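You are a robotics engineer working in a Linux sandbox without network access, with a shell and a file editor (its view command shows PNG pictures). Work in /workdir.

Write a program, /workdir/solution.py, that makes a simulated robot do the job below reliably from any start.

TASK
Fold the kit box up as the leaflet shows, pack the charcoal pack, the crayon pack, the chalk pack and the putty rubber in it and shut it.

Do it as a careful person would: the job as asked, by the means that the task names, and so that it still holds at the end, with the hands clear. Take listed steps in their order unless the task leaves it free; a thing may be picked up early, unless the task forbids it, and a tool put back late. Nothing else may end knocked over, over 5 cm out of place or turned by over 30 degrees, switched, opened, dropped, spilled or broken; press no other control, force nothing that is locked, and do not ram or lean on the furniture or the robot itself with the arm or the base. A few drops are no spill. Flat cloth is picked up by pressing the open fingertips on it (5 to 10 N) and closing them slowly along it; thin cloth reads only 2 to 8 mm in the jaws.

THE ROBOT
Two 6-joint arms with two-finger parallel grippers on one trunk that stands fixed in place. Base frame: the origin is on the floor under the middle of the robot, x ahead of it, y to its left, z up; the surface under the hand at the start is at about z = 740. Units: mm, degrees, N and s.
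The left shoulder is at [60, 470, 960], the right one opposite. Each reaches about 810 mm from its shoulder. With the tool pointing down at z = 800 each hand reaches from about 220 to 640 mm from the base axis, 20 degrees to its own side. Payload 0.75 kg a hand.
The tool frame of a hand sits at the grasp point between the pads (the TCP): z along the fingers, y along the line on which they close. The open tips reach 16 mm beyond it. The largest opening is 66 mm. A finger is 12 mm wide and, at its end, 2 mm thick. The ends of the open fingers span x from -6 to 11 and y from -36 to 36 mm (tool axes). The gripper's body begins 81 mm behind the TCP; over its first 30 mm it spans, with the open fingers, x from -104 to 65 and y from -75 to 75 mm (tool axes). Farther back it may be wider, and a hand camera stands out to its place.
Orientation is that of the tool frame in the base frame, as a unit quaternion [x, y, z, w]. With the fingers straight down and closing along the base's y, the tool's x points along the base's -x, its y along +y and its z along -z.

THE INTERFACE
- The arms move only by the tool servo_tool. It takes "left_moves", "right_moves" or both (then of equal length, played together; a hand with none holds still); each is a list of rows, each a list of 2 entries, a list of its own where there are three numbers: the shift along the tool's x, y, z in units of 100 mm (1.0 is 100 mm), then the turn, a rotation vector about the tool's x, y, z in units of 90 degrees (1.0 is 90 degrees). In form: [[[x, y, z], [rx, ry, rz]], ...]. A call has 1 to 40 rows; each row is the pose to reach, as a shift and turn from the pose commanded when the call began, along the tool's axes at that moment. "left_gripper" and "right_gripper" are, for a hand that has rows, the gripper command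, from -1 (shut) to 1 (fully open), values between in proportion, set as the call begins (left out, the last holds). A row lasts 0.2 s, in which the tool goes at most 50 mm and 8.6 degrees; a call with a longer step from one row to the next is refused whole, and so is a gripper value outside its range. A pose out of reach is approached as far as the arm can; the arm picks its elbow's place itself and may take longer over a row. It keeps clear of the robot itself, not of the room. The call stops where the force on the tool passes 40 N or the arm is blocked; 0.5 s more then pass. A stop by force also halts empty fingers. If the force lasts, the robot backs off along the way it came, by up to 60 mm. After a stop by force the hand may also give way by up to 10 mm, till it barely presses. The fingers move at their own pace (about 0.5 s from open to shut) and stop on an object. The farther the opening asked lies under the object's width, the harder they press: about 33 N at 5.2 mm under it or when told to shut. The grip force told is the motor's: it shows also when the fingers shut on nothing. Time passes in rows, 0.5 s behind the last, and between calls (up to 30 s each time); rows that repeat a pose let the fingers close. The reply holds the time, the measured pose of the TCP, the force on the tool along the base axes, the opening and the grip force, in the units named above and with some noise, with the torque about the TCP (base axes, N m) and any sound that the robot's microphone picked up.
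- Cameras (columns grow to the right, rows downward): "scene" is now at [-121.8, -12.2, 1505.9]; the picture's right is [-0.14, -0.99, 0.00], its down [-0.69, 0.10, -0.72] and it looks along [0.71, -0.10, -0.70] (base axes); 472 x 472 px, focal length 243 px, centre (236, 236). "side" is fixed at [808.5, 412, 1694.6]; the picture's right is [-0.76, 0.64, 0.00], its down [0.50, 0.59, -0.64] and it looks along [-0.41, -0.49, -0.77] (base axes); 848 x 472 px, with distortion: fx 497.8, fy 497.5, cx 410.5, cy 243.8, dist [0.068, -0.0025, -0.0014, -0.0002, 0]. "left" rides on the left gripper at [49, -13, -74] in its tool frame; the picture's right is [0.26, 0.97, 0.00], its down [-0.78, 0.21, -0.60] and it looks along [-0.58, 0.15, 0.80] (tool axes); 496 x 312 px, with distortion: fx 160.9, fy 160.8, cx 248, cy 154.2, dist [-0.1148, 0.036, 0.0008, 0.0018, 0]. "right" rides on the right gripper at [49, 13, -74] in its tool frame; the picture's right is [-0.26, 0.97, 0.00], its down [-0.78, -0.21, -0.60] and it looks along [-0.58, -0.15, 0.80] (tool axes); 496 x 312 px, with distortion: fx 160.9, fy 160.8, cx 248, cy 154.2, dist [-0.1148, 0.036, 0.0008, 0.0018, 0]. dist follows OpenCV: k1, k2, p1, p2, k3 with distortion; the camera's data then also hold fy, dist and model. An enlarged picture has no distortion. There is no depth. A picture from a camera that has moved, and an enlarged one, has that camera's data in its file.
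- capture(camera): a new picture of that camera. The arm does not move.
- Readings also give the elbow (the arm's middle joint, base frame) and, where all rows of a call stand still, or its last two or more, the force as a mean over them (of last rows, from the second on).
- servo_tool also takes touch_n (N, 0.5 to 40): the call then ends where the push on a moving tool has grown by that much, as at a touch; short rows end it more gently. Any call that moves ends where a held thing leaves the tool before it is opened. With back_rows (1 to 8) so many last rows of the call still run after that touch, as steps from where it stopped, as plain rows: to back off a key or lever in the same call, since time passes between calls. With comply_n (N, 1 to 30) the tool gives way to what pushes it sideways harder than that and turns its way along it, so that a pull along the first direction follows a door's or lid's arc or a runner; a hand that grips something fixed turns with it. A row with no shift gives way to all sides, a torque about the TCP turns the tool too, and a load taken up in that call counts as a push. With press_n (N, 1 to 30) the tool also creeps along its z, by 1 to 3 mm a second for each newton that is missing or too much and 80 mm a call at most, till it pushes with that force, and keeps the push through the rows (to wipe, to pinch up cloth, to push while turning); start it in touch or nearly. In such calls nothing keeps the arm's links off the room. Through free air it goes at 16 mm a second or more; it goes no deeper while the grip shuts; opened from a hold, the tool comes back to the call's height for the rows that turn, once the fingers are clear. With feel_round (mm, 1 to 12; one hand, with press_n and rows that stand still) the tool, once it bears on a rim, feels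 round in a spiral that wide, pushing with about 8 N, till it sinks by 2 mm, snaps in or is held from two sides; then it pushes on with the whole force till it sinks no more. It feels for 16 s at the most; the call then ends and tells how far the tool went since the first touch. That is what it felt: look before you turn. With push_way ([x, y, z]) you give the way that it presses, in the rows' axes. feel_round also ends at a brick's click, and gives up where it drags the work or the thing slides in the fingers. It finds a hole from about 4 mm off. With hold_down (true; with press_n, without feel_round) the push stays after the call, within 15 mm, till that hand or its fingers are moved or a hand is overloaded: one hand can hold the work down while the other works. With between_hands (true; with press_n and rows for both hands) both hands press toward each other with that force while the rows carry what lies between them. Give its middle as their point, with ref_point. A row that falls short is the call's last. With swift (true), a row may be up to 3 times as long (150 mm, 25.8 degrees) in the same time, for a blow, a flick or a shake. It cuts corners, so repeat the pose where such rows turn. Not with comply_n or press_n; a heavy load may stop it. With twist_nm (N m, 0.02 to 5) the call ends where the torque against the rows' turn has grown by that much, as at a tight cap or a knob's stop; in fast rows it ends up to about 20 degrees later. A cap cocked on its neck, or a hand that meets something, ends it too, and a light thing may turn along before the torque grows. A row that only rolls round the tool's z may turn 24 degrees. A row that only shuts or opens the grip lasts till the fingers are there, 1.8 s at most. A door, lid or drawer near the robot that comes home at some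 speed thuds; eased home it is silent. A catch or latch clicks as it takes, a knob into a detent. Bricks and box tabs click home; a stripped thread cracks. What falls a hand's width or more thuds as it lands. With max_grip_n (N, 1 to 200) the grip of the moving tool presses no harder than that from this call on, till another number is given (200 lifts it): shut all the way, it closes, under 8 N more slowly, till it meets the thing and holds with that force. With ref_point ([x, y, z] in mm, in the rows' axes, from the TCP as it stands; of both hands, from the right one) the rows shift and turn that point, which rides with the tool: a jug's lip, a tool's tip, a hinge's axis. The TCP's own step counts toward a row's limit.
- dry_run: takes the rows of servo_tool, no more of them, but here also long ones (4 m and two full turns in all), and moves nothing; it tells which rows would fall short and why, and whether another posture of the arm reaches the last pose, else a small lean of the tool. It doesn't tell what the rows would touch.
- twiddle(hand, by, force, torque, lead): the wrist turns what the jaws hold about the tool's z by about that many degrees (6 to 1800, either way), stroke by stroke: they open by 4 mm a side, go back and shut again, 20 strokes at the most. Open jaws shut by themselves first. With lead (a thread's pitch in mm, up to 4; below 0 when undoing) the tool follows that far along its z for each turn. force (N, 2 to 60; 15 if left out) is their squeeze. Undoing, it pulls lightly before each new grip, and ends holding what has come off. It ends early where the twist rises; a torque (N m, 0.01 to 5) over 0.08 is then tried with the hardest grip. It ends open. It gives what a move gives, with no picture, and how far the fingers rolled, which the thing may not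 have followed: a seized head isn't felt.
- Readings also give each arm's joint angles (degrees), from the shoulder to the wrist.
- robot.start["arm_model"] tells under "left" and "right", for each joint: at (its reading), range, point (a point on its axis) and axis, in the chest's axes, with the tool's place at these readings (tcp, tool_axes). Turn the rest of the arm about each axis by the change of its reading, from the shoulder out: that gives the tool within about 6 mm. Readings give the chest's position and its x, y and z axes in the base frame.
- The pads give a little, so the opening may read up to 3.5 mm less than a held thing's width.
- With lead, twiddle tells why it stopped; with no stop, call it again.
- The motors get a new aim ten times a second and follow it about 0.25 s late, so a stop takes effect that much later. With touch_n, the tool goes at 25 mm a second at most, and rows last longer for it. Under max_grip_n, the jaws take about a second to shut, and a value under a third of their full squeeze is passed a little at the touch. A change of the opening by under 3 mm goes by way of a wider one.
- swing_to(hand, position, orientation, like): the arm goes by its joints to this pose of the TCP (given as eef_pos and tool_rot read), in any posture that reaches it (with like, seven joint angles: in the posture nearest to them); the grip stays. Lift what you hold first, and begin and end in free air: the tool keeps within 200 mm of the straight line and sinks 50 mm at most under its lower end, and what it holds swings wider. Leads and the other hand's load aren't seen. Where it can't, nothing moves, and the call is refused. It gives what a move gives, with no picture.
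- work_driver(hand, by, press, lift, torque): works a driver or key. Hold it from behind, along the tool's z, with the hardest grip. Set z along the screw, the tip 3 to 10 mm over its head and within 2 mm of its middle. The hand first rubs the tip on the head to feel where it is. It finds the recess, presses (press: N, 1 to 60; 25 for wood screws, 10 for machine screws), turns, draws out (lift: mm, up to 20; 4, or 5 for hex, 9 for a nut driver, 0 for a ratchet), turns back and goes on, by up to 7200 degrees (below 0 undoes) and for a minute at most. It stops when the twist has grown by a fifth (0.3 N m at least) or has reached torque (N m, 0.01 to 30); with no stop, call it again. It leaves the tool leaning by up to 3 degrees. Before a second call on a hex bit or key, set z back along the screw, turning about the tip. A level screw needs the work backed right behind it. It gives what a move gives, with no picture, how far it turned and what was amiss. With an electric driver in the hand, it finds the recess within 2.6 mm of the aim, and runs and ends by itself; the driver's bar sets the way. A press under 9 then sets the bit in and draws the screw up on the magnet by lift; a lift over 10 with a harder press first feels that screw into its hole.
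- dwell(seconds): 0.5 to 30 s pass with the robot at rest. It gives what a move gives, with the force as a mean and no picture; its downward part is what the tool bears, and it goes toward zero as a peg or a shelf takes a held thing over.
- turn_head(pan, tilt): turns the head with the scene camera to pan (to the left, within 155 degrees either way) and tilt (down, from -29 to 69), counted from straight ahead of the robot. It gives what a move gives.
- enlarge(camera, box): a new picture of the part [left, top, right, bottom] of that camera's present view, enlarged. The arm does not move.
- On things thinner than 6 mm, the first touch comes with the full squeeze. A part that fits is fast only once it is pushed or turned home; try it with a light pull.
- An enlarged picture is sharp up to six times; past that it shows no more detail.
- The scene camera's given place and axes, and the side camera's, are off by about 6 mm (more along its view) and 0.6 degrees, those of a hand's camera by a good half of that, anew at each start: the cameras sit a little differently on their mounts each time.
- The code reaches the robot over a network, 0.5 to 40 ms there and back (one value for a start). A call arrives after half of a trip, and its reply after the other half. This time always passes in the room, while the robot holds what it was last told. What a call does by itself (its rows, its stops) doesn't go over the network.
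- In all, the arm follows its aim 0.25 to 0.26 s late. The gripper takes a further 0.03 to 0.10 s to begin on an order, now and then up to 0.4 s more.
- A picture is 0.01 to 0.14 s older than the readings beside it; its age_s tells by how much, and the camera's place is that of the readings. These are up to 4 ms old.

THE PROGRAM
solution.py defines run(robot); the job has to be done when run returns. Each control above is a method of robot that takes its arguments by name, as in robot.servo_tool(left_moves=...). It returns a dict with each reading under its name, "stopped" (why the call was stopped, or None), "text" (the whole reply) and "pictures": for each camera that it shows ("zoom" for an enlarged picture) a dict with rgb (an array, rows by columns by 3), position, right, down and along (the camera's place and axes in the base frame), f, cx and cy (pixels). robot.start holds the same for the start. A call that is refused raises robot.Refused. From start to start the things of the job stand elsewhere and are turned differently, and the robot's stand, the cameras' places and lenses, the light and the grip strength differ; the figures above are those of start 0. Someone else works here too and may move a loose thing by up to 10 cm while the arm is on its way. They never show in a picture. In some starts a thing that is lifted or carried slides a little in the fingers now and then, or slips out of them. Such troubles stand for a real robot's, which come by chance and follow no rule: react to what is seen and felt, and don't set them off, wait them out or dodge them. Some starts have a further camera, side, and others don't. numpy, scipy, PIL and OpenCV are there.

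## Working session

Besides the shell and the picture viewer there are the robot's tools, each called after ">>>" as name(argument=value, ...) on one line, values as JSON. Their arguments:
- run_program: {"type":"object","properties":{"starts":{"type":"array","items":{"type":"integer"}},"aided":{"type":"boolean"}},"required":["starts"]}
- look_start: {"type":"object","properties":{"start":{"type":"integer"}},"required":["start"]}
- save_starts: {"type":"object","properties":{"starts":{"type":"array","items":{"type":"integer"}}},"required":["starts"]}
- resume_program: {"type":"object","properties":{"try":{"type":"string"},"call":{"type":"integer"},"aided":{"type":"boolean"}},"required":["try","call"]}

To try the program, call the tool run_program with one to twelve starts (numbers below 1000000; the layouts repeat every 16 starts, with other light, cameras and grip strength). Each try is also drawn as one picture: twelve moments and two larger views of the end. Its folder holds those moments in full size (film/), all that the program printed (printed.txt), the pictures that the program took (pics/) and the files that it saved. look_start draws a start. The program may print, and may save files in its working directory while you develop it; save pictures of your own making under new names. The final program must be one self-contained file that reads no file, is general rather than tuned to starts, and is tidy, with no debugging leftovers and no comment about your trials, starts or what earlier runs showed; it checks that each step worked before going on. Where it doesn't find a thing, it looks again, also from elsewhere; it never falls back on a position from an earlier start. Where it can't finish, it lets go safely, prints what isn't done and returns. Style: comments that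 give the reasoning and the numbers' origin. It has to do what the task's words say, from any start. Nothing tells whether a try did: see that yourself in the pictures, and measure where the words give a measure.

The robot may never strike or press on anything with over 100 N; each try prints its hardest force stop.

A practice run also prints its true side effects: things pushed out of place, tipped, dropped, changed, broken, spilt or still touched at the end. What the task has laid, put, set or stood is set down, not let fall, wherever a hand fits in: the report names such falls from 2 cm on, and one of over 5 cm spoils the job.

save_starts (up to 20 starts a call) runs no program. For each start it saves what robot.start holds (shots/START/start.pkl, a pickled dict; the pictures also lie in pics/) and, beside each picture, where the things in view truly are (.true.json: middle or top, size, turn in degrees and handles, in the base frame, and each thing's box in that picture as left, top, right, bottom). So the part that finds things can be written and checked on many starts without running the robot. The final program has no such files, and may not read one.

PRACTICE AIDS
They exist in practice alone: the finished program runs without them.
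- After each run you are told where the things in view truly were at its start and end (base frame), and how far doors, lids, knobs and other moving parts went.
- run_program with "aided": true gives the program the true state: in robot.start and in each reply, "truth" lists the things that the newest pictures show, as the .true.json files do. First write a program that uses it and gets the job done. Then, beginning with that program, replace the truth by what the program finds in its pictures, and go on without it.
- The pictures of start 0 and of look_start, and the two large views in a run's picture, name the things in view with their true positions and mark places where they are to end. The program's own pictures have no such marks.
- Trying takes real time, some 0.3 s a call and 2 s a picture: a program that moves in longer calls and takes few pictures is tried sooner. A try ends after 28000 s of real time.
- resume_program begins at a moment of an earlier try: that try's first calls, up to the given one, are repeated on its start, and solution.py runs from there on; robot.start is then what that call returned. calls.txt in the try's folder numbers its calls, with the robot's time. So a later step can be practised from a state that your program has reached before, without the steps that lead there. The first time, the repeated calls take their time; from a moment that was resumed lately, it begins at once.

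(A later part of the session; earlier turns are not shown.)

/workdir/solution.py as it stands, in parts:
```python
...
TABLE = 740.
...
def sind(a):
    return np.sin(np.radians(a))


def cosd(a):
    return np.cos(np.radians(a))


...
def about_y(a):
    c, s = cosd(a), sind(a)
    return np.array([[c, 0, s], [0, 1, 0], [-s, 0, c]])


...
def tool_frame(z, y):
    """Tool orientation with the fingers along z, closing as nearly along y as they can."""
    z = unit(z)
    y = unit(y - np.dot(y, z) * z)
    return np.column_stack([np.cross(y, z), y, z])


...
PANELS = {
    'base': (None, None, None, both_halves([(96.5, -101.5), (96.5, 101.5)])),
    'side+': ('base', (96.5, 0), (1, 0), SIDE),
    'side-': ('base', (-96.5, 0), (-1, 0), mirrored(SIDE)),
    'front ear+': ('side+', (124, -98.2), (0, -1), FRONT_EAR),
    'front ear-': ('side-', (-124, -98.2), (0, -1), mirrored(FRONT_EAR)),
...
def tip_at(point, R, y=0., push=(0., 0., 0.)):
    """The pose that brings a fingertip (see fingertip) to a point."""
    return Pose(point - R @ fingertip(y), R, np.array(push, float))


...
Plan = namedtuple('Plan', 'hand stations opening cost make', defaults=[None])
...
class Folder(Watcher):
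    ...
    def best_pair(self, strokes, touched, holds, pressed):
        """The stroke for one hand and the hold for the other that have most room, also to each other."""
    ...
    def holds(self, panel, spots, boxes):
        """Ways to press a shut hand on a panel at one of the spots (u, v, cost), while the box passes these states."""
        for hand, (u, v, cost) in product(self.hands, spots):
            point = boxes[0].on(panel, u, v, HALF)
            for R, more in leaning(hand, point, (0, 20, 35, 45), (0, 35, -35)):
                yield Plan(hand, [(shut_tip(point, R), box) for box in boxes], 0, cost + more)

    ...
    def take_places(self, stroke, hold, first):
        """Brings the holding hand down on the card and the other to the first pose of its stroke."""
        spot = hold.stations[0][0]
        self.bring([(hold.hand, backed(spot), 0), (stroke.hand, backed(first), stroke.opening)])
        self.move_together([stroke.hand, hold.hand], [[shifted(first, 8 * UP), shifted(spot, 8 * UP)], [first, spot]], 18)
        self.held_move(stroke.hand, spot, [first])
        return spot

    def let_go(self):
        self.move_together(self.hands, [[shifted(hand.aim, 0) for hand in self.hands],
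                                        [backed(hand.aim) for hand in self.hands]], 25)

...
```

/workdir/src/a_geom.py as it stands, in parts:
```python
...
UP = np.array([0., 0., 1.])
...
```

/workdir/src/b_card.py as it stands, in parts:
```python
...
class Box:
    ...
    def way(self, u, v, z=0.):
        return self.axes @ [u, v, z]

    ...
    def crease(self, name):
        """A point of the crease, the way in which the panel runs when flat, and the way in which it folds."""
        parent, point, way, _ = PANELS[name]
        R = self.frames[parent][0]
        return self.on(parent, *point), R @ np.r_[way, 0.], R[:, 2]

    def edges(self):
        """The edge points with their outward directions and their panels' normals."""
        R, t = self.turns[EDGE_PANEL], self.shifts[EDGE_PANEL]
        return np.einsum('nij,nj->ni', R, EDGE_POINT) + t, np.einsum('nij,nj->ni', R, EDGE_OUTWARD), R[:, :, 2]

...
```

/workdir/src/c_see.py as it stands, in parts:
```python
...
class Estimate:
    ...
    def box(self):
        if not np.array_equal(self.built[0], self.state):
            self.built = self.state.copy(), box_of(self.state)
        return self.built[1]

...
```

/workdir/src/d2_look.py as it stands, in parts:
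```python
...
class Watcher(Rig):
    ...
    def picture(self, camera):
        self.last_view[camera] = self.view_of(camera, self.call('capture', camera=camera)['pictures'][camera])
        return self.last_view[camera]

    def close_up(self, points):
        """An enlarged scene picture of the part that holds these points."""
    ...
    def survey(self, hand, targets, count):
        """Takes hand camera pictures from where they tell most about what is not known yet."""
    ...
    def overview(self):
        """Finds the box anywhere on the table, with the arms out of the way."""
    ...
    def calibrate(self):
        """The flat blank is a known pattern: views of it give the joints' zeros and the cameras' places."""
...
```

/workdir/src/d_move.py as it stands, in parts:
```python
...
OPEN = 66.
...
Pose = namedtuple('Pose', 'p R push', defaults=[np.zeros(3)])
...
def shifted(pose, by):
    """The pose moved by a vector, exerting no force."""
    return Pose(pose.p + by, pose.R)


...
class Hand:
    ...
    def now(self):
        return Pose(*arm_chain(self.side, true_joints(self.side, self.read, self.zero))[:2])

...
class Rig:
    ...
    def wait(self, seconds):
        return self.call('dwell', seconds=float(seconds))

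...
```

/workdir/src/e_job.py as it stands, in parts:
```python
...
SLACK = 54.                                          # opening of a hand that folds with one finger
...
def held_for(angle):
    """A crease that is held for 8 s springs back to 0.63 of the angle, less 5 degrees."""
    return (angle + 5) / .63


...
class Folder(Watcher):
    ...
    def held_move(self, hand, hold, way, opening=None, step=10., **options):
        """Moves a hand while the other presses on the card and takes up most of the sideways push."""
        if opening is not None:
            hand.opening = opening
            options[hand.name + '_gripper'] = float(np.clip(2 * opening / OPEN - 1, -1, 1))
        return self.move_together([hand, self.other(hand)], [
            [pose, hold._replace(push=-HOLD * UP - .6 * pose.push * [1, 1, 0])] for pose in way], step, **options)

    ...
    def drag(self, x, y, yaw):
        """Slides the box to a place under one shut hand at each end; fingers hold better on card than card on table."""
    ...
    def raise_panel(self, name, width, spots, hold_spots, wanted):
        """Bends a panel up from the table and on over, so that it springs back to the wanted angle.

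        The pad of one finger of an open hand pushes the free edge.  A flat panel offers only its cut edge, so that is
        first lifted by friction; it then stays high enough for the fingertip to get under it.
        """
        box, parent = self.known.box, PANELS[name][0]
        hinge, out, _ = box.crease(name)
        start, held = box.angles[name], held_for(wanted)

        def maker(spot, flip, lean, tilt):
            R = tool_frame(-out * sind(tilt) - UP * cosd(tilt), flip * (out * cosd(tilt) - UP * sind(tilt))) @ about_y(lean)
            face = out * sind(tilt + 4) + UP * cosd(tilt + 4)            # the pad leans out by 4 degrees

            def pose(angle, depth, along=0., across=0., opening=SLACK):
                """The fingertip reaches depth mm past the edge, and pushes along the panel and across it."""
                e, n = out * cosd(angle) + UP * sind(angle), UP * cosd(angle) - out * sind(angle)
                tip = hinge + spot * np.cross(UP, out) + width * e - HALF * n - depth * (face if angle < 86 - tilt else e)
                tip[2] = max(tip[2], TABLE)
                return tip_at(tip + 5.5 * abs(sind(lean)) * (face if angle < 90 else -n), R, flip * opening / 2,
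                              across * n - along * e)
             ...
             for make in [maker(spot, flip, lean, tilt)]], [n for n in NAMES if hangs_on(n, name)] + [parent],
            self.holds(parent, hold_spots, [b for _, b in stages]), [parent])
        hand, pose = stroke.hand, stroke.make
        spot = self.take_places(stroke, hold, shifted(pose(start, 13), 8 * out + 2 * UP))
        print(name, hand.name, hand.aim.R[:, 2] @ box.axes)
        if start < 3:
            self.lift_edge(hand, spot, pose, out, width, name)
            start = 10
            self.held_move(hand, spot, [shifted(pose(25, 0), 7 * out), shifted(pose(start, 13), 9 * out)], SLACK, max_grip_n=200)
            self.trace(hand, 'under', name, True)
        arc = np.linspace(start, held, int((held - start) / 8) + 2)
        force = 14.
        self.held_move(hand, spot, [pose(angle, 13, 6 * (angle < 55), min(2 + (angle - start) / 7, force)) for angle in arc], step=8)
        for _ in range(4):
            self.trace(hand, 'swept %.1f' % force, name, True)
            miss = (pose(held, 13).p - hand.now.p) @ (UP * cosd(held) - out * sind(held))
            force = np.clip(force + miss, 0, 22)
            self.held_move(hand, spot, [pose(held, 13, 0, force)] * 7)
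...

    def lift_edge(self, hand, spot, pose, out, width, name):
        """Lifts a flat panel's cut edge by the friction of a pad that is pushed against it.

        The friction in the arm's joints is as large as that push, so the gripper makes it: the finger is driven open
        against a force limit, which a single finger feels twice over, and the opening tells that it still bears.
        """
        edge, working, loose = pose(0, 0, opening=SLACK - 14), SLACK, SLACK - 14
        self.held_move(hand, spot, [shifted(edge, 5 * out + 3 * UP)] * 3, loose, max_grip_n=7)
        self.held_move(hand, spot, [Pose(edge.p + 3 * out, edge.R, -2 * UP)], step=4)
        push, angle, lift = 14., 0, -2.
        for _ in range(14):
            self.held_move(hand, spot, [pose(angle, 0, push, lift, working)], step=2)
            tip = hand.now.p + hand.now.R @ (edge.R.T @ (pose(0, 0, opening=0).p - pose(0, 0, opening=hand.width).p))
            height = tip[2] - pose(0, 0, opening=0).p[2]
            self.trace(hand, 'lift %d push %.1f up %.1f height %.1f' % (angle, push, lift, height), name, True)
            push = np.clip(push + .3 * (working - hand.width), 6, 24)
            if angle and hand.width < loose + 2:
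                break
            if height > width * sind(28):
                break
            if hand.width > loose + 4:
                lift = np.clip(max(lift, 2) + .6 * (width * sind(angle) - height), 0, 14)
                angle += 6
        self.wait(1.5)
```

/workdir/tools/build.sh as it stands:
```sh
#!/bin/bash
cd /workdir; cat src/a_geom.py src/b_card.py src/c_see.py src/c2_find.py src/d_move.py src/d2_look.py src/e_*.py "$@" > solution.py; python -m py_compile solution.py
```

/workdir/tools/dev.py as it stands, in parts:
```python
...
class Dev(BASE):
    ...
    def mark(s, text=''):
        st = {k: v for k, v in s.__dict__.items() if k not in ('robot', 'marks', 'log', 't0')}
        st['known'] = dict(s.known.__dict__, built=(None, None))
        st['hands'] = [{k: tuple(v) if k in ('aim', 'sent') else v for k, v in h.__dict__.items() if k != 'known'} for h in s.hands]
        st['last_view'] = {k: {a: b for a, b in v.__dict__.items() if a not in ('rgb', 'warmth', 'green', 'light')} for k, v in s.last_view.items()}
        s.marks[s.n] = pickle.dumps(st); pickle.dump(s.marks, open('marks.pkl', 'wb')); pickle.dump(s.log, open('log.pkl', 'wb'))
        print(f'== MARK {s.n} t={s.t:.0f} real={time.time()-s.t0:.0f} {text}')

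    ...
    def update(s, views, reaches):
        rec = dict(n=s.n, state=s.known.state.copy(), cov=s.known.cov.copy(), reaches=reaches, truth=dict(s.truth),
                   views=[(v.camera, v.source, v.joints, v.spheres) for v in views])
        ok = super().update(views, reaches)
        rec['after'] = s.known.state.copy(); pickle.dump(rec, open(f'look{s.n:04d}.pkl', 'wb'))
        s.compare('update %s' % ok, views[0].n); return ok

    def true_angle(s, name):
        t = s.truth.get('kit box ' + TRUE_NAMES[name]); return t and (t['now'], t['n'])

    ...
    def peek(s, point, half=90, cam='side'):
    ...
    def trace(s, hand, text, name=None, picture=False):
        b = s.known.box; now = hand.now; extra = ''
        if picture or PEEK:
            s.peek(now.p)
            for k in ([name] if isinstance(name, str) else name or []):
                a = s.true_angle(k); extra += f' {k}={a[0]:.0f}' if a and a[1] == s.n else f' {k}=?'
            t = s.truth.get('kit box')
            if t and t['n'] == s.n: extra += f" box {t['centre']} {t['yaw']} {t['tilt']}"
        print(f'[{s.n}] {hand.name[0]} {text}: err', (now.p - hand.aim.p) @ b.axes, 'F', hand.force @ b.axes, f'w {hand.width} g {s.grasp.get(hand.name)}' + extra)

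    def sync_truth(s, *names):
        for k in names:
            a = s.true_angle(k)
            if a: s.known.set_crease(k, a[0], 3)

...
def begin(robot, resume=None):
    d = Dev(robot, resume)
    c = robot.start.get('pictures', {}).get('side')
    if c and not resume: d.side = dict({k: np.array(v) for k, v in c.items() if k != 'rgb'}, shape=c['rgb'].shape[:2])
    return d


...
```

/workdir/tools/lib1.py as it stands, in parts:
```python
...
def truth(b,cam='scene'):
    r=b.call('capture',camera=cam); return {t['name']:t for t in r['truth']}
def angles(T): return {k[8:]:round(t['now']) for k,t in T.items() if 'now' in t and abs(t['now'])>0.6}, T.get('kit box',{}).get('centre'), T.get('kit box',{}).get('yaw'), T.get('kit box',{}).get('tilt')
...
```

```bash
cd /workdir; cat tools/x2.py; echo ------; cat tools/x3.py; echo -----; cat runs/031_start4/trace.txt | cut -c1-170 | head -120
```

```text
def run(robot):
    d = begin(robot, ('022', 34)); L = d.hands[0]; box = d.known.box
    R = box.axes @ about_z(90) @ about_y(180)
    at = lambda f: tip_at(box.at(0, -40, 3), R, push=-f * UP)
    seen = set()
    def show(tag, r):
        qc = arm_joints(1, L.sent.p, L.sent.R)[0]
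        print(d.n, tag, 'err', L.now.p - L.aim.p, 'F', L.force, 'M', r['left_moment'], 'qc-qr', np.array2string(qc - L.read + joint_load(1, qc)[0], precision=2), L.width)
        for l in r['text'].split('\n'):
            if not l.startswith(('t:', 'left_', 'right_', 'chest', 'head', 'stops so')) and l[:40] not in seen: seen.add(l[:40]); print('   TEXT', l)
    d.travel(L, shifted(at(0), 70 * UP), OPEN)
    hover = shifted(at(0), 12 * UP)
    show('hover', d.move(L, [hover]))
    for f in (0, 5, 10, 15, 20, 25, 30): show('press %d' % f, d.move(L, [at(f)]))
    show('dwell', d.wait(3)); show('still', d.move(L, [at(30)] * 3))
    for f in (20, 10, 0): show('press %d' % f, d.move(L, [at(f)]))
    d.move(L, [shifted(at(0), 40 * UP)]); show('hover', d.move(L, [hover]))
    show('press', d.move(L, [at(0), at(17)], step=4))
    show('close', d.move(L, [at(17)] * 4, 56, max_grip_n=11))
    show('open', d.move(L, [at(17)] * 4, 66))
    d.move(L, [shifted(at(0), 40 * UP)]); show('hover', d.move(L, [hover]))
    show('press', d.move(L, [at(0), at(17)], step=4))
    show('close', d.move(L, [at(17)] * 4, 0, max_grip_n=11))
    show('open', d.move(L, [at(17)] * 4, 66))
    d.move(L, [shifted(at(0), 40 * UP)]); show('hover', d.move(L, [hover]))
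------
def run(robot):
    d = begin(robot); L = d.hands[0]
    for heading in (90, 0, 180):
        R = about_z(heading) @ about_y(180)
        d.travel(L, tip_at(np.array([330, 120, 900.]), R), OPEN); d.anchor(L)
        for z in (745, 720):
            rows = [tip_at(np.array([x, 120, z]), R) for x in range(330, 170, -10)]
            p, S, _ = L.sent
            r = robot.dry_run(left_moves=[[((c.p - p) @ S / 100).tolist(), (turn_of(S.T @ c.R) / 90).tolist()] for c in rows])
            print(heading, z, [l[:600] for l in r['text'].split('\n') if not l.startswith(('t:', 'left_', 'right_', 'chest', 'head', 'stops so'))])
-----
76 lean 0 tilt 7 P 6 V -3: table z -0.5 | (-0.9 0.4) (-0.9 0.7) (-0.7 1.3) (-0.7 2.6) (-0.8 3.8) (-3.1 6.4) angle (1.4, 76) [405.0, 141.0] w 66.2
90 lean 0 tilt 7 P 12 V -3: table z -0.2 | (-0.9 -0.0) (-0.9 0.1) (-0.8 0.3) (-0.8 1.4) (-1.0 2.3) (-1.0 3.2) (-0.9 3.6) (-1.0 3.8) (-1.0 3.9) (-1.2 4.4) (-1.2 5.1) angle
104 lean 0 tilt 7 P 12 V -8: table z -0.2 | (4.8 0.1) (-1.0 0.4) (-1.0 0.6) (-1.0 0.9) (-1.0 2.2) (-1.1 3.2) (-1.0 3.5) (-1.1 3.7) (-1.2 3.6) (-1.3 3.8) (-1.2 4.2) angle 
113 lean 0 tilt 20 P 6 V -3: table z 0.3 | (4.3 -0.2) (-1.1 0.2) (-1.1 0.6) (-0.9 2.6) (-2.9 4.2) (-3.6 4.7) angle (1.2, 113) [404.0, 141.0] w 66.2
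127 lean 0 tilt 20 P 12 V -6: table z 0.3 | (3.5 -0.1) (-1.0 0.3) (-1.1 0.5) (-1.1 1.3) (-1.3 2.5) (-1.3 2.9) (-1.3 3.2) (-1.3 3.5) (-1.3 3.7) (-1.3 4.3) (-1.6 4.9) angle
137 lean 0 tilt 35 P 6 V -3: table z 1.1 | (4.2 0.0) (-1.3 0.1) (-1.1 0.0) (-1.5 1.6) (-3.0 3.3) (-3.1 4.0) (-3.1 4.7) angle (0.4, 137) [404.0, 141.0] w 66.0
149 lean 0 tilt 35 P 12 V -6: table z 0.8 | (4.6 0.0) (-1.2 0.8) (-1.4 1.1) (-1.8 2.4) (-1.8 2.8) (-1.9 2.9) (-1.8 3.5) (-1.8 3.7) (-2.0 4.7) angle (3.6, 149) [404.0, 141
163 lean 25 tilt 7 P 6 V -3: table z -0.3 | (-0.8 0.1) (-1.0 0.1) (-1.0 0.3) (-0.9 1.3) (-0.8 2.3) (-0.8 2.8) (-1.0 3.1) (-1.0 3.3) (-1.0 3.5) (-1.0 3.9) (-1.1 4.7) angle
177 lean 25 tilt 7 P 12 V -6: table z -0.2 | (1.2 -0.3) (-0.9 -0.1) (-1.1 -0.0) (-1.3 1.0) (-0.9 1.7) (-1.3 2.1) (-1.2 2.4) (-1.3 3.4) (-1.3 3.8) (-1.2 4.3) (-1.2 4.5) an
190 lean -25 tilt 7 P 6 V -3: table z 0.5 | (1.0 0.2) (0.7 -0.0) (-1.2 0.1) (-1.2 0.5) (-1.1 1.7) (-1.1 2.5) (-1.3 3.3) (-1.3 3.7) (-1.4 3.8) (-1.6 4.7) angle (6.4, 190) 
201 lean -25 tilt 7 P 12 V -6: table z 0.4 | (5.1 -0.0) (-1.9 0.7) (-2.1 1.9) (-2.1 3.2) (-2.1 3.3) (-2.0 4.0) (-2.1 4.4) (-2.3 4.9) angle (6.4, 201) [402.0, 142.0] w 66.
215 lean 0 tilt 4 P 12 V -6: table z -0.2 | (4.3 0.1) (-1.9 0.2) (-1.9 0.5) (-2.1 0.9) (-2.2 1.2) (-1.9 2.1) (-2.0 2.9) (-2.1 3.3) (-2.1 3.3) (-2.3 4.0) (-2.3 4.3) angle 
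229 lean 0 tilt 7 P 18 V -8: table z -0.2 | (0.1 0.3) (-2.3 0.3) (-2.3 0.4) (-2.1 2.0) (-2.2 2.5) (-2.3 2.7) (-2.4 3.2) (-2.3 3.3) (-2.3 3.6) (-2.3 3.8) (-2.5 4.8) angle 
```

View /workdir/start0/pics/000_scene.png

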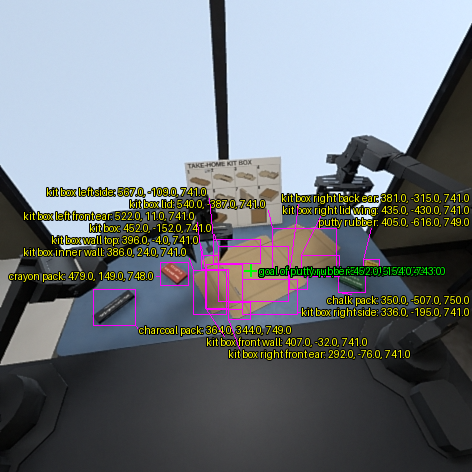

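```bash
cd /workdir; cut -c1-200 runs/033_start4/trace.txt | grep -v "lift " | head -60; cat tools/mock2.py | head -80
```

```text
side- left [ 0.1  0.3 -0.9]
[101] l under: err [ 0.3 -0.2  0.9] F [12.6 -6.1  3.5] w 53.5 g None side-=1 box [403.0, 144.0, 741.0] -179.0 0
[103] l swept 14.0: err [-2.  -1.1  3.8] F [-11.5   3.2   9.3] w 54.4 g None side-=137 box [399.0, 147.0, 741.0] -177.0 0
[105] l swept 18.3: err [-0.9 -1.4  2.4] F [-9.8  3.9 10.8] w 54.4 g None side-=140 box [399.0, 147.0, 741.0] -177.0 0
[107] l swept 20.9: err [ 0.1 -1.4  2.1] F [-6.6  2.2  9.5] w 54.8 g None side-=141 box [399.0, 147.0, 741.0] -177.0 0
[109] l swept 22.0: err [ 0.4 -1.4  1.8] F [-8.7  2.2  9.4] w 55.2 g None side-=142 box [399.0, 147.0, 741.0] -177.0 0
[111] l held 151: err [ 0.6 -1.5  1.6] F [-7.4  2.   9.7] w 55.2 g None side-=142 box [399.0, 147.0, 741.0] -177.0 0
[116] update True box [399.8 146.8] -176.7 true [399.0, 146.0] -177.0 tilt 0 | side- 87/84 | front ear- 0/-3 | back ear- -0/-3
== MARK 116 t=206 real=87 side-
wing- right [ 0.1 -0.6 -0.8]
[153] r under: err [ 0.3 -0.4  0.2] F [13.4  6.3  4.3] w 53.8 g None wing-=1 box [398.0, 143.0, 742.0] -177.0 0
[155] r swept 14.0: err [-1.   1.3  1.6] F [-9.5 -3.   5.5] w 54.3 g None wing-=141 box [400.0, 141.0, 742.0] -179.0 0
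[157] r swept 15.9: err [ 0.6  1.3 -0.4] F [-8.  -4.   5.2] w 54.9 g None wing-=147 box [400.0, 141.0, 742.0] -179.0 0
[159] r swept 15.3: err [ 1.   1.3 -0.7] F [-5.  -0.7  4.9] w 54.9 g None wing-=148 box [400.0, 141.0, 742.0] -179.0 0
[161] r swept 14.2: err [ 1.4  1.4 -0.9] F [-2.7 -1.   4.3] w 54.6 g None wing-=149 box [400.0, 141.0, 742.0] -179.0 0
[163] r held 157: err [ 1.8  1.3 -1.3] F [-5.7 -3.2  2.2] w 54.6 g None wing-=150 box [400.0, 141.0, 742.0] -179.0 0
[168] update True box [404.  143.6] -179.0 true [401.0, 142.0] -179.0 tilt 0 | side- 87/84 | back ear- -0/-3 | wing- 90/88
== MARK 168 t=258 real=196 wing-
[182] update True box [434.4 139.3] -179.4 true [435.0, 138.0] -180.0 tilt 0 | side- 86/84 | front ear- -0/-3 | back ear- -0/-3 | wing- 91/88
== MARK 182 t=290 real=233 moved
side+ right [-0.1 -0.6 -0.8]
[219] r under: err [-0.1  0.4  0.9] F [-1.3 -2.8  2.7] w 54.1 g None side+=1 box [437.0, 138.0, 741.0] -180.0 0
[221] r swept 14.0: err [ -0.6   9.4 -19.4] F [ 9.8 12.2  3.4] w 54.1 g None side+=0 box [437.0, 138.0, 741.0] -180.0 0
[223] r swept 0.0: err [ -0.5   5.9 -14.5] F [ 5.4  7.7 -0.2] w 54.1 g None side+=0 box [437.0, 138.0, 741.0] -180.0 0
[225] r swept 0.0: err [ -0.5   5.1 -13.6] F [ 3.8  6.  -0.9] w 54.1 g None side+=0 box [437.0, 138.0, 741.0] -180.0 0
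[227] r swept 0.0: err [ -0.7   4.9 -12.9] F [ 2.7  4.5 -0.7] w 54.1 g None side+=0 box [437.0, 138.0, 741.0] -180.0 0
[229] r held 151: err [ -0.8   4.5 -12.4] F [ 3.4  3.7 -1.3] w 54.1 g None side+=0 box [437.0, 138.0, 741.0] -180.0 0
[234] update True box [437.  140.8] -179.6 true [437.0, 138.0] -180.0 tilt 0 | side+ 2/0 | side- 86/83 | front ear- -0/-3 | back ear- -0/-3
== MARK 234 t=335 real=294 side+
flap right [ 0.  -0.2 -1. ]
[271] r under: err [-0.3 -0.1  0.3] F [-2.1 -1.6  4.1] w 53.7 g None flap=0 box [438.0, 139.0, 742.0] -180.0 0
[273] r swept 14.0: err [ 6.2  2.3 -9.8] F [9.4 7.1 5.6] w 53.7 g None flap=1 box [437.0, 139.0, 742.0] -180.0 0
[275] r swept 5.3: err [ 3.1  0.7 -8.2] F [5.5 5.2 1.3] w 53.8 g None flap=1 box [437.0, 139.0, 742.0] -180.0 0
[277] r swept 0.0: err [ 0.5 -0.7 -7.2] F [-2.9 -1.9 -0.9] w 53.8 g None flap=1 box [437.0, 139.0, 742.0] -180.0 0
[279] r swept 0.0: err [ 0.5 -0.6 -7.2] F [-2.1 -2.6 -0.9] w 53.8 g None flap=1 box [437.0, 139.0, 742.0] -180.0 0
[281] r held 163: err [ 0.6 -0.6 -7.2] F [-2.4 -1.8 -0.1] w 53.8 g None flap=1 box [437.0, 139.0, 742.0] -180.0 0
[286] update True box [435.5 140.3] -179.3 true [437.0, 140.0] -180.0 tilt 0 | side+ 2/0 | side- 86/83 | back ear- -0/-3 | wing- 91/88
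== MARK 286 t=384 real=362 flap
wing+ left [-0.2  0.6 -0.8]
[323] l under: err [-0.3 -1.1  0.1] F [  4.3 -11.3   5.9] w 54.3 g None wing+=1 box [437.0, 139.0, 742.0] -179.0 0
[325] l swept 14.0: err [ -0.3  -7.2 -12.3] F [  9.8 -15.4  11.1] w 54.2 g None wing+=0 box [437.0, 139.0, 742.0] -179.0 0
[327] l swept 2.5: err [-1.  -4.8 -9.9] F [ 3.9 -5.   1.6] w 54.1 g None wing+=0 box [437.0, 139.0, 742.0] -179.0 0
[329] l swept 0.0: err [-1.3 -4.  -8.8] F [-0.7 -1.   1.5] w 54.1 g None wing+=0 box [437.0, 139.0, 742.0] -179.0 0
[331] l swept 0.0: err [-1.3 -3.7 -8.7] F [ 2.2 -2.5  1.9] w 54.1 g None wing+=0 box [437.0, 139.0, 742.0] -179.0 0
[333] l held 157: err [-1.3 -3.5 -8.5] F [ 2.1 -3.2  0.4] w 54.1 g None wing+=0 box [437.0, 139.0, 742.0] -179.0 0
[338] update True box [435.9 140.3] -178.9 true [437.0, 139.0] -179.0 tilt 0 | side+ 2/0 | side- 86/83 | back ear- -0/-3 | wing- 91/88
== MARK 338 t=426 real=443 wing+
"""kinematic stand-in with a flat-shaded rendering: catches crashes before a real try"""
import sys, pickle, json, glob, runpy, numpy as np, cv2, os
from scipy.spatial.transform import Rotation as Rot
G={}; exec(open('/workdir/solution.py').read(),G)
class Refused(Exception): pass
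class Mock:
    Refused=Refused
    def __init__(s,n):
        s.start=pickle.load(open(f'/workdir/shots/{n}/start.pkl','rb')); s.t=0; s.st={}; s.mount={}; s.calls=0
        T={t['name']:t for f in glob.glob(f'/workdir/shots/{n}/pics/*.true.json') for t in json.load(open(f))['things']}
        s.box=G['Box'](*T['kit box']['centre'][:2],T['kit box']['yaw'],{}); s.follow=None
        for h,side in (('left',1),('right',-1)):
            p,R=np.array(s.start[h+'_eef_pos']),Rot.from_quat(s.start[h+'_tool_rot']).as_matrix(); q=G['arm_joints'](side,p,R)[0]
            cp,cR=G['arm_chain'](side,q-G['joint_load'](side,q)[0])[:2]; s.st[h]=dict(p=cp,R=cR,w=66.,qm=q,side=side)
            c=s.start['pictures'][h]; s.mount[h]=((np.array(c['position'])-p)@R,R.T@np.column_stack([c['right'],c['down'],c['along']]))
    def upd(s,h):
        a=s.st[h]; q,m=G['arm_joints'](a['side'],a['p'],a['R'])
        if m<-4: print('!! limit',h,q,m)
        sag,f=G['joint_load'](a['side'],q); a['qm']=np.clip(a['qm'],q+sag-f,q+sag+f)
    def pose(s,h): return G['arm_chain'](s.st[h]['side'],s.st[h]['qm'])[:2]
    def reply(s):
        s.calls+=1; r=dict(s.start); r['t']=s.t; r['text']=''; r['pictures']={}
        for h,a in s.st.items():
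            p,R=s.pose(h); low=min((p+R@np.array([2.5,k*a['w']/2,16]))[2] for k in (-1,1)); d=max(0,743-low)
            r[h+'_eef_pos']=(p+[0,0,d]).tolist(); r[h+'_tool_rot']=Rot.from_matrix(R).as_quat().tolist(); r[h+'_width']=a['w']; r[h+'_ft_force']=[0,0,d]
        return r
    def swing_to(s,hand,position,orientation,like=None):
        a=s.st[hand]; a['p']=np.array(position); a['R']=Rot.from_quat(orientation).as_matrix(); s.upd(hand); s.t+=1; return s.reply()
    def servo_tool(s,**kw):
        for h,a in s.st.items():
            if h+'_moves' not in kw: continue
            p0,R0=a['p'],a['R']; assert 1<=len(kw[h+'_moves'])<=40
            for t,w in kw[h+'_moves']:
                p=p0+R0@np.array(t)*100; R=R0@Rot.from_rotvec(np.array(w)*np.pi/2).as_matrix()
                if np.linalg.norm(p-a['p'])>50 or np.degrees(Rot.from_matrix(a['R'].T@R).magnitude())>8.6: raise Refused('row too long')
                a['p'],a['R']=p,R; s.upd(h)
            if h+'_gripper' in kw: a['w']=(kw[h+'_gripper']+1)*33
            n=len(kw[h+'_moves'])
        s.t+=.5+.2*n; return s.reply()
    def draw(s,c):
        import gc
        if s.follow is None: s.follow=[o for o in gc.get_objects() if isinstance(o,G['Rig'])][0]
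        box=s.follow.known.box if s.follow.box_found and s.calls>12 else s.box
        H,W=c['rgb'].shape[:2]; im=np.zeros((H,W,3),np.uint8); im[:]=(90,110,135); A=np.column_stack([c['right'],c['down'],c['along']])
        uv=np.stack(np.meshgrid(np.arange(W)+.5,np.arange(H)+.5),-1).reshape(-1,2); rays=np.c_[(uv-[c['cx'],c['cy']])/c['f'],np.ones(len(uv))]@A.T
        im.reshape(-1,3)[np.isfinite(box.first_hit(np.array(c['position']),rays))]=(170,135,95)
        return dict({k:v for k,v in c.items() if k not in('dist','fy')},rgb=im)
    def capture(s,camera):
        r=s.reply(); c=dict(s.start['pictures'][camera])
        if camera in s.st:
            p,R=s.pose(camera); A=R@s.mount[camera][1]; c.update(position=p+R@s.mount[camera][0],right=A[:,0],down=A[:,1],along=A[:,2])
        r['pictures']={camera:s.draw(c)}; return r
    def enlarge(s,camera,box):
        r=s.reply(); c=dict(s.start['pictures'][camera]); k=c['rgb'].shape[1]/(box[2]-box[0])
        c.update(f=c['f']*k,cx=(c['cx']-box[0])*k,cy=(c['cy']-box[1])*k); r['pictures']={'zoom':s.draw(c)}; return r
    def dwell(s,seconds): s.t+=seconds; return s.reply()
    def turn_head(s,pan,tilt): return s.reply()
if __name__=='__main__':
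    os.makedirs('/tmp/mock',exist_ok=True); os.chdir('/tmp/mock')
    m=Mock(int(sys.argv[1])); G['run'](m); print('mock ok, t=',m.t,'calls',m.calls)
```

```bash
cd /workdir; python - <<'EOF'
import re
s=open('src/e_job.py').read()
i=s.index("    def lift_edge(")
s=s[:i]+'''    def lift_edge(self, hand, spot, pose, out, width, name):
        """Lifts a flat panel's cut edge by the friction of a pad that is pushed against it.

        The friction in the arm's joints is as large as that push, so the gripper keeps it up: it closes with a force
        limit, which a single finger feels twice over, and follows the edge wherever the arm gives way.
        """
        edge, loose = pose(0, 0, opening=OPEN), 30.
        self.held_move(hand, spot, [shifted(edge, 4 * out + 3 * UP)] * 2, OPEN)
        self.held_move(hand, spot, [Pose(edge.p + 3 * out, edge.R, -3 * UP)], step=4)
        self.held_move(hand, spot, [pose(0, 0, 10, -3, OPEN)] * 5, loose, max_grip_n=7)
        floor, lift, height = hand.now.p[2], 0., 0.
        self.trace(hand, 'bears', name, True)
        for _ in range(14):
            angle = np.degrees(np.arcsin((height + 3) / width))
            self.held_move(hand, spot, [pose(angle, 0, 10, lift, OPEN)], step=1.5)
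            risen, height = hand.now.p[2] - floor - height, hand.now.p[2] - floor
            self.trace(hand, 'lift %d up %.1f height %.1f' % (angle, lift, height), name, True)
            lift += np.clip(2.5 - risen, 0, 2)
            if height > 16 or hand.width < loose + 4:
                break
        self.wait(2)
'''
s=s.replace("""            self.held_move(hand, spot, [shifted(pose(25, 0), 7 * out), shifted(pose(start, 13), 9 * out)], SLACK, max_grip_n=200)
""","""            self.held_move(hand, spot, [shifted(hand.aim, 0)] * 2, OPEN, max_grip_n=200)
            self.held_move(hand, spot, [shifted(pose(20, 0), 8 * out), shifted(pose(start, 13), 9 * out)], SLACK)
""")
s=s.replace("start, held = box.angles[name], held_for(wanted)","start, held = box.angles[name], held_for(wanted) + 7")
open('src/e_job.py','w').write(s)
s=open('tools/dev.py').read()
s=s.replace(" g {s.grasp.get(hand.name)}","")
open('tools/dev.py','w').write(s)
EOF
cat > tools/x1.py <<'EOF'
def check(d, name):
    at = d.known.box.crease(name)[0] + 20 * UP
    d.peek(at); d.sync_truth(name)
    views = [d.picture(k.name) for k in d.hands]
    assert d.update(views, (12, 8, 5, 3)); d.mark(name)

def shift(d, *place):
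    d.drag(*place); d.overview(); d.update([d.close_up(d.known.box.edges()[0])] + d.survey(d.hands[1], [d.known.box.at(0, 100)], 2), (20, 12, 8, 5, 3)); d.mark('moved')

@quiet
def run(robot):
    d = begin(robot, ('033', 182)) if robot.start['t'] else begin(robot)
    if not d.n: d.calibrate(); d.drag(400, 150, 180)
    S = [(s, abs(s) / 15) for s in (0, -30, 30, -60, 60)]
    def side(name, k): d.raise_panel(name, 53, S, [(k * u, v, abs(v) / 15 + abs(u) / 30) for u in (10, -30) for v in (0, 30, -30, 60, -60)], 93); check(d, name)
    def wing(name, k): d.raise_panel(name, 45, S[:3], [(k * u, v, abs(v - 266) / 15 + abs(u) / 30) for u in (10, -30) for v in (266, 230, 200, 290)], 95); check(d, name)
    side('side+', 1)
    d.raise_panel('flap', 45, S[:3], [(u, v, abs(u) / 15 + (290 - v) / 30) for u in (0, 30, -30) for v in (280, 240, 200)], 98); check(d, 'flap')
    wing('wing+', 1)
EOF
tools/build.sh tools/dev.py tools/x1.py
```

```text
(no output)
```

>>> resume_program(try="033_start4", call=182, aided=true)

```text
start 4: the program ran to its end; ended at 416 s after 115 calls; force stops 0; side effects: none; picture: runs/034_start4/film.png
truly, at the start (base frame, mm): kit box middle [412.0, 35.0, 741.0], turned -165.0 degrees; charcoal pack middle [512.0, 430.0, 749.0], turned -65.0 degrees; kit box inside top [413.0, 33.0, 743.0], turned -165.0 degrees; crayon pack middle [650.0, 365.0, 748.0], turned 138.0 degrees; chalk pack middle [631.0, -557.0, 750.0], turned 45.0 degrees; putty rubber middle [500.0, -499.0, 749.0], turned 42.0 degrees; kit box front wall middle [378.0, 158.0, 741.0], turned to -0.0 degrees (shut 90.0, open 0.0); kit box wall top middle [370.0, 187.0, 741.0], turned to -0.0 degrees (shut 90.0, open 0.0); kit box right lid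 wing middle [371.0, -241.0, 741.0], turned to 0.0 degrees (shut 90.0, open 0.0); kit box right back ear middle [328.0, -121.0, 741.0], turned to 0.0 degrees (shut 90.0, open 0.0); kit box inner wall middle [362.0, 215.0, 741.0], turned to 0.0 degrees (shut 90.0, open 0.0); kit box lid middle [479.0, -207.0, 741.0], turned to 0.0 degrees (shut 90.0, open 0.0); kit box left front ear middle [497.0, 190.0, 741.0], turned to -0.0 degrees (shut 90.0, open 0.0); kit box back wall middle [447.0, -89.0, 741.0], turned to -0.0 degrees (shut 90.0, open 0.0); kit box right front ear middle [260.0, 125.0, 741.0], turned to -0.0 degrees (shut 90.0, open 0.0); kit box left side middle [531.0, 68.0, 741.0], turned to 0.0 degrees (shut 90.0, open 0.0)
truly, at the end (base frame, mm): kit box middle [439.0, 141.0, 742.0], turned -177.0 degrees; charcoal pack middle [512.0, 430.0, 749.0], turned -65.0 degrees; kit box inside top [439.0, 139.0, 743.0], turned -177.0 degrees; crayon pack middle [650.0, 365.0, 748.0], turned 138.0 degrees; chalk pack middle [631.0, -557.0, 750.0], turned 45.0 degrees; putty rubber middle [500.0, -499.0, 749.0], turned 42.0 degrees; kit box back wall middle [445.0, 13.0, 742.0], turned to -0.0 degrees (shut 90.0, open 0.0); kit box lid middle [450.0, -110.0, 741.0], turned to 0.0 degrees (shut 90.0, open 0.0); kit box right lid wing middle [337.0, -119.0, 742.0], turned to 0.4 degrees (shut 90.0, open 0.0); kit box left back ear middle [546.0, 18.0, 768.0], turned to -3.1 degrees (shut 90.0, open 0.0); kit box left lid wing middle [543.0, -110.0, 763.0], turned to 88.1 degrees (shut 90.0, open 0.0); kit box right back ear middle [322.0, 8.0, 742.0], turned to 0.1 degrees (shut 90.0, open 0.0); kit box lid flap middle [455.0, -219.0, 760.0], turned to 56.8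 degrees (shut 90.0, open 0.0); kit box left side middle [538.0, 145.0, 768.0], turned to 83.3 degrees (shut 90.0, open 0.0); kit box right side middle [316.0, 135.0, 742.0], turned to 0.1 degrees (shut 90.0, open 0.0); kit box front wall middle [433.0, 269.0, 742.0], turned to 0.1 degrees (shut 90.0, open 0.0)
truly, parts that move: kit box front wall turns from 90 (shut) to 0 (open) degrees: -0 at the start, -0 to 0.2 on the way, 0.1 at the end; kit box wall top turns from 90 (shut) to 0 (open) degrees: -0 at the start, -0 to 0.7 on the way, 0.5 at the end; kit box right lid wing turns from 90 (shut) to 0 (open) degrees: 0 at the start, 0 to 0.7 on the way, 0.4 at the end; kit box right back ear turns from 90 (shut) to 0 (open) degrees: 0 at the start, 0 to 0.1 on the way, 0.1 at the end; kit box inner wall turns from 90 (shut) to 0 (open) degrees: 0 at the start, 0 to 0 on the way, -0 at the end; kit box lid turns from 90 (shut) to 0 (open) degrees: 0 at the start, -0.1 to 0.2 on the way, 0 at the end; kit box left front ear turns from 90 (shut) to 0 (open) degrees: -0 at the start, -16.5 to 0.1 on the way, -3.1 at the end; kit box back wall turns from 90 (shut) to 0 (open) degrees: -0 at the start, -0.2 to 0.1 on the way, -0 at the end
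```

```bash
cd /workdir; cut -c1-170 runs/034_start4/trace.txt
```

```text
side+ right [-0.1 -0.6 -0.8]
[190] r bears: err [ 3.5  0.6 -1.8] F [12.2 11.2 10.8] w 54.0 side+=0 box [436.0, 137.0, 741.0] -180.0 0
[192] r lift 3 up 0.0 height -0.3: err [ 6.4  0.2 -5.1] F [ 5.7 -1.2 -5.5] w 47.9 side+=0 box [436.0, 137.0, 741.0] -180.0 0
[194] r lift 2 up 2.0 height -0.1: err [ 7.7 -0.5 -4.6] F [ 3.8 -3.3 -5.5] w 44.9 side+=0 box [437.0, 138.0, 741.0] -180.0 0
[196] r lift 3 up 4.0 height 0.4: err [ 9.  -0.9 -4.3] F [10.5  1.3 -5.7] w 41.0 side+=1 box [437.0, 138.0, 741.0] 180.0 0
[198] r lift 3 up 6.0 height 2.2: err [ 9.2 -1.5 -3. ] F [ 7.8 -0.6 -7.7] w 39.7 side+=3 box [437.0, 138.0, 741.0] 180.0 0
[200] r lift 5 up 6.7 height 4.3: err [ 9.1 -2.2 -2.7] F [ 7.8 -0.6 -8.7] w 39.9 side+=5 box [438.0, 139.0, 741.0] 180.0 0
[202] r lift 7 up 7.1 height 8.3: err [ 9.9 -2.9 -0.8] F [ 9.7 -1.1 -8.3] w 36.0 side+=10 box [439.0, 139.0, 741.0] 180.0 0
[204] r lift 12 up 7.1 height 9.6: err [10.2 -2.8 -3.5] F [ 7.5 -3.6 -9.4] w 36.0 side+=12 box [439.0, 139.0, 741.0] 180.0 0
[206] r lift 13 up 8.3 height 26.4: err [-11.9   0.5  12. ] F [ 1.3 -0.5 -5. ] w 30.9 side+=0 box [439.0, 139.0, 741.0] 180.0 0
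[210] r under: err [-0.3 -0.6  1. ] F [2.6 7.8 3.7] w 54.0 side+=0 box [439.0, 139.0, 741.0] 180.0 0
[212] r swept 14.0: err [  1.2   7.3 -13.4] F [11.5 14.7  9.5] w 54.6 side+=0 box [439.0, 139.0, 741.0] 180.0 0
[214] r swept 1.6: err [ -0.2   4.9 -11.1] F [6.1 8.7 1.2] w 54.1 side+=0 box [439.0, 139.0, 741.0] 180.0 0
[216] r swept 0.0: err [-0.7  3.7 -9.5] F [5.9 9.4 0.9] w 54.1 side+=0 box [439.0, 139.0, 741.0] 180.0 0
[218] r swept 0.0: err [-0.4  3.  -9.1] F [5.5 7.4 1.1] w 54.1 side+=0 box [439.0, 139.0, 741.0] 180.0 0
[220] r held 163: err [-0.5  2.7 -8.8] F [1.3 2.7 0. ] w 54.1 side+=0 box [439.0, 139.0, 741.0] 180.0 0
[225] update True box [437.5 140.7] -180.1 true [439.0, 139.0] 180.0 tilt 0 | side- 86/83 | front ear- -0/-3 | back ear- -0/-3
== MARK 225 t=336 real=102 side+
flap right [ 0.  -0.2 -1. ]
[233] r bears: err [ 0.   5.3 -2.1] F [12.1 14.8  7.5] w 54.1 flap=0 box [439.0, 138.0, 742.0] 180.0 0
[235] r lift 3 up 0.0 height 0.9: err [-0.1  6.6 -3.6] F [ 0.5 10.1 -6.4] w 51.8 flap=2 box [439.0, 138.0, 742.0] 180.0 0
[237] r lift 4 up 1.6 height 1.4: err [-0.1  6.7 -4.1] F [ 1.6 11.5 -6.5] w 51.7 flap=3 box [439.0, 138.0, 742.0] 180.0 0
[239] r lift 5 up 3.6 height 2.1: err [-0.5  6.7 -3.8] F [-1.   9.5 -7.8] w 51.8 flap=4 box [439.0, 138.0, 742.0] 180.0 0
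[241] r lift 6 up 5.4 height 3.8: err [-0.7  6.4 -2.9] F [ 3.3 12.6 -8.1] w 51.9 flap=6 box [439.0, 138.0, 742.0] 180.0 0
[243] r lift 8 up 6.2 height 7.7: err [-2.2  6.3 -0.7] F [-3.8  8.4 -6.5] w 51.6 flap=10 box [438.0, 139.0, 741.0] -180.0 0
[245] r lift 13 up 6.2 height 18.5: err [-0.8 -7.4  6.2] F [ 0.6  0.9 -5.1] w 34.5 flap=0 box [438.0, 139.0, 742.0] -180.0 0
[249] r under: err [0.1 0.3 0. ] F [1.5 0.6 2.9] w 54.1 flap=0 box [438.0, 138.0, 742.0] -180.0 0
[251] r swept 14.0: err [ 6.2  3.8 -6.3] F [ 9.7  9.3 12.7] w 54.7 flap=57 box [437.0, 139.0, 742.0] -179.0 0
[253] r swept 8.4: err [ 4.   2.  -5.7] F [7.2 6.5 4.2] w 53.9 flap=57 box [437.0, 139.0, 742.0] -179.0 0
[255] r swept 3.1: err [ 0.9 -0.6 -3.2] F [1.4 1.4 2.5] w 54.1 flap=57 box [437.0, 139.0, 742.0] -179.0 0
[257] r swept 0.0: err [ 0.3 -1.2 -3. ] F [1.  2.  0.6] w 54.1 flap=57 box [437.0, 139.0, 742.0] -179.0 0
[259] r held 170: err [ 0.1 -1.4 -2.9] F [1.  1.3 0.8] w 54.1 flap=57 box [437.0, 139.0, 742.0] -179.0 0
[264] update True box [435.5 140. ] -178.7 true [437.0, 139.0] -179.0 tilt 0 | side- 86/83 | back ear- -0/-3 | wing- 91/88 | flap 57/57
== MARK 264 t=377 real=187 flap
wing+ right [-0.1  0.  -1. ]
[272] r bears: err [ 2.  -0.6 -1.3] F [10.8  5.8  3.4] w 50.5 wing+=0 box [438.0, 140.0, 741.0] -178.0 0
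[274] r lift 3 up 0.0 height 1.0: err [ 1.6 -0.2 -3. ] F [ 5.9  1.  -5.8] w 43.1 wing+=1 box [439.0, 140.0, 741.0] -177.0 0
[276] r lift 5 up 1.5 height 7.9: err [-5.1 -0.4  2.8] F [ 0.6  0.3 -5.1] w 34.1 wing+=0 box [439.0, 140.0, 742.0] -177.0 0
[278] r lift 13 up 1.5 height 13.5: err [-5.5  0.1  1.6] F [ 0.2 -0.4 -5.5] w 29.9 wing+=0 box [439.0, 140.0, 742.0] -177.0 0
[282] r under: err [-0.2  0.2  0.9] F [-1.8 -3.3  3.3] w 54.1 wing+=0 box [439.0, 140.0, 742.0] -177.0 0
[284] r swept 14.0: err [ 3.7  4.3 -8.5] F [9.1 8.9 7. ] w 54.3 wing+=0 box [439.0, 140.0, 742.0] -177.0 0
[286] r swept 6.6: err [ 1.3  2.4 -7. ] F [6.3 7.8 1.4] w 54.0 wing+=0 box [439.0, 140.0, 742.0] -177.0 0
[288] r swept 0.1: err [ 1.   1.2 -6.5] F [ 5.   4.6 -0.1] w 54.0 wing+=0 box [439.0, 140.0, 742.0] -177.0 0
[290] r swept 0.0: err [ 0.6  0.8 -6.1] F [ 4.3  3.7 -0.3] w 54.0 wing+=0 box [439.0, 140.0, 742.0] -177.0 0
[292] r held 166: err [ 0.2  0.5 -5.8] F [ 3.   2.4 -0.9] w 54.0 wing+=0 box [439.0, 140.0, 742.0] -177.0 0
[297] update True box [437.2 141.4] -177.2 true [439.0, 141.0] -177.0 tilt 0 | side- 86/83 | back ear- -0/-3 | wing- 90/88 | flap 57/57
== MARK 297 t=416 real=260 wing+
```

```bash
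cd /workdir; cat > tools/x2.py <<'EOF'
def probe(d, name, width, variants, hand, hold_uv):
    box = d.known.box; hinge, out, _ = box.crease(name); parent = PANELS[name][0]
    def maker(spot, flip, lean, tilt):
        R = tool_frame(-out * sind(tilt) - UP * cosd(tilt), flip * (out * cosd(tilt) - UP * sind(tilt))) @ about_y(lean)
        def pose(r, z, push=0., lift=0.):
            tip = hinge + spot * np.cross(UP, out) + (width + r) * out; tip[2] = TABLE + z + 5.5 * abs(sind(lean))
            return tip_at(tip, R, flip * OPEN / 2, lift * UP - push * out)
        return pose
    stroke, hold = d.best_pair([Plan(hand, [(m(8, 0), box)], OPEN, 0, (flip,)) for flip in (1, -1) for m in [maker(0, flip, 0, 5)]], [name, parent],
                               d.holds(parent, [(*hold_uv, 0)], [box]), [parent])
    flip = stroke.make[0]; spot = d.take_places(stroke, hold, maker(0, flip, 0, 5)(8, 3))
    def ang():
        d.peek(hand.now.p); a = d.true_angle(name); return a[0] if a and a[1] == d.n else np.nan
    print('holder only', ang())
    for tilt, lean, press, push in variants:
        pose = maker(0, flip, lean, tilt); out_ = f'tilt {tilt} lean {lean} press {press} push {push}:'
        def note(tag):
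            e = hand.now.p - pose(0, 0).p; a = ang()
            return f' {tag}(r{e @ out:.1f} z{e[2]:.1f} e{width * sind(a):.1f})'
        d.held_move(hand, spot, [pose(6, 4)], OPEN, step=8)
        d.held_move(hand, spot, [pose(3, 0, 0, -4)], step=4)
        d.held_move(hand, spot, [pose(0, 0, 8, -press), pose(0, 0, push, -press)] + [pose(0, 0, push, -press)] * 3, step=2); out_ += note('push')
        d.wait(3); out_ += note('wait')
        for z, lift in ((0, 2), (2, 4), (4, 5)):
            d.held_move(hand, spot, [pose(0, z, push + z / 2, lift)] * 2, step=1.5); out_ += note('up')
        for _ in range(2): d.wait(3); out_ += note('wait')
        d.held_move(hand, spot, [pose(3, 5), pose(7, 6)], step=4); out_ += f' rest {ang()}'
        print(d.n, out_, d.truth['kit box']['centre'][:2])
    d.let_go()

@quiet
def run(robot):
    d = begin(robot, ('030', 64))
    probe(d, 'flap', 45, [(7, 0, 8, 20), (4.5, 0, 10, 20), (3.3, 0, 12, 20), (3.3, 15, 12, 20), (2.6, 15, 15, 20)], d.hands[1], (0, 280))
EOF
tools/build.sh tools/dev.py tools/x2.py; timeout 200 python - <<'EOF'
import ast; ast.parse(open('/workdir/solution.py').read()); print('ok')
EOF
```

```text
ok
```

>>> resume_program(try="030_start4", call=64, aided=true)

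```text
start 4: the program ran to its end; ended at 274 s after 96 calls; force stops 0; side effects: none; picture: runs/035_start4/film.png
truly, at the start (base frame, mm): kit box middle [412.0, 35.0, 741.0], turned -165.0 degrees; charcoal pack middle [512.0, 430.0, 749.0], turned -65.0 degrees; kit box inside top [413.0, 33.0, 743.0], turned -165.0 degrees; crayon pack middle [650.0, 365.0, 748.0], turned 138.0 degrees; chalk pack middle [631.0, -557.0, 750.0], turned 45.0 degrees; putty rubber middle [500.0, -499.0, 749.0], turned 42.0 degrees; kit box front wall middle [378.0, 158.0, 741.0], turned to -0.0 degrees (shut 90.0, open 0.0); kit box wall top middle [370.0, 187.0, 741.0], turned to -0.0 degrees (shut 90.0, open 0.0); kit box right lid wing middle [371.0, -241.0, 741.0], turned to 0.0 degrees (shut 90.0, open 0.0); kit box right back ear middle [328.0, -121.0, 741.0], turned to 0.0 degrees (shut 90.0, open 0.0); kit box inner wall middle [362.0, 215.0, 741.0], turned to 0.0 degrees (shut 90.0, open 0.0); kit box lid middle [479.0, -207.0, 741.0], turned to 0.0 degrees (shut 90.0, open 0.0); kit box left front ear middle [497.0, 190.0, 741.0], turned to -0.0 degrees (shut 90.0, open 0.0); kit box back wall middle [447.0, -89.0, 741.0], turned to -0.0 degrees (shut 90.0, open 0.0); kit box right front ear middle [260.0, 125.0, 741.0], turned to -0.0 degrees (shut 90.0, open 0.0); kit box left side middle [531.0, 68.0, 741.0], turned to 0.0 degrees (shut 90.0, open 0.0)
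truly, at the end (base frame, mm): kit box middle [401.0, 151.0, 742.0], turned -178.0 degrees; charcoal pack middle [512.0, 430.0, 749.0], turned -65.0 degrees; kit box inside top [401.0, 150.0, 743.0], turned -178.0 degrees; crayon pack middle [650.0, 365.0, 748.0], turned 138.0 degrees; chalk pack middle [631.0, -557.0, 750.0], turned 45.0 degrees; putty rubber middle [500.0, -499.0, 749.0], turned 42.0 degrees; kit box lid middle [408.0, -100.0, 741.0], turned to 0.0 degrees (shut 90.0, open 0.0); kit box lid flap middle [411.0, -218.0, 742.0], turned to 0.6 degrees (shut 90.0, open 0.0); kit box right lid wing middle [295.0, -107.0, 742.0], turned to 0.2 degrees (shut 90.0, open 0.0); kit box left lid wing middle [521.0, -100.0, 742.0], turned to 0.2 degrees (shut 90.0, open 0.0); kit box back wall middle [404.0, 23.0, 742.0], turned to -0.0 degrees (shut 90.0, open 0.0); kit box right back ear middle [281.0, 20.0, 742.0], turned to 0.1 degrees (shut 90.0, open 0.0); kit box left back ear middle [527.0, 27.0, 742.0], turned to -0.0 degrees (shut 90.0, open 0.0); kit box right side middle [277.0, 148.0, 742.0], turned to 0.1 degrees (shut 90.0, open 0.0); kit box left side middle [524.0, 155.0, 742.0], turned to 0.1 degrees (shut 90.0, open 0.0); kit box front wall middle [397.0, 279.0, 741.0], turned to -0.0 degrees (shut 90.0, open 0.0)
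truly, parts that move: kit box front wall turns from 90 (shut) to 0 (open) degrees: -0 at the start, -0 to -0 on the way, -0 at the end; kit box wall top turns from 90 (shut) to 0 (open) degrees: -0 at the start, -0 to 0.7 on the way, 0.7 at the end; kit box right lid wing turns from 90 (shut) to 0 (open) degrees: 0 at the start, 0 to 0.2 on the way, 0.2 at the end; kit box right back ear turns from 90 (shut) to 0 (open) degrees: 0 at the start, 0 to 0.1 on the way, 0.1 at the end; kit box inner wall turns from 90 (shut) to 0 (open) degrees: 0 at the start, 0 to 0 on the way, -0 at the end; kit box lid turns from 90 (shut) to 0 (open) degrees: 0 at the start, 0 to 0 on the way, 0 at the end; kit box left front ear turns from 90 (shut) to 0 (open) degrees: -0 at the start, -0 to -0 on the way, -0 at the end; kit box back wall turns from 90 (shut) to 0 (open) degrees: -0 at the start, -0.1 to -0 on the way, -0 at the end
```

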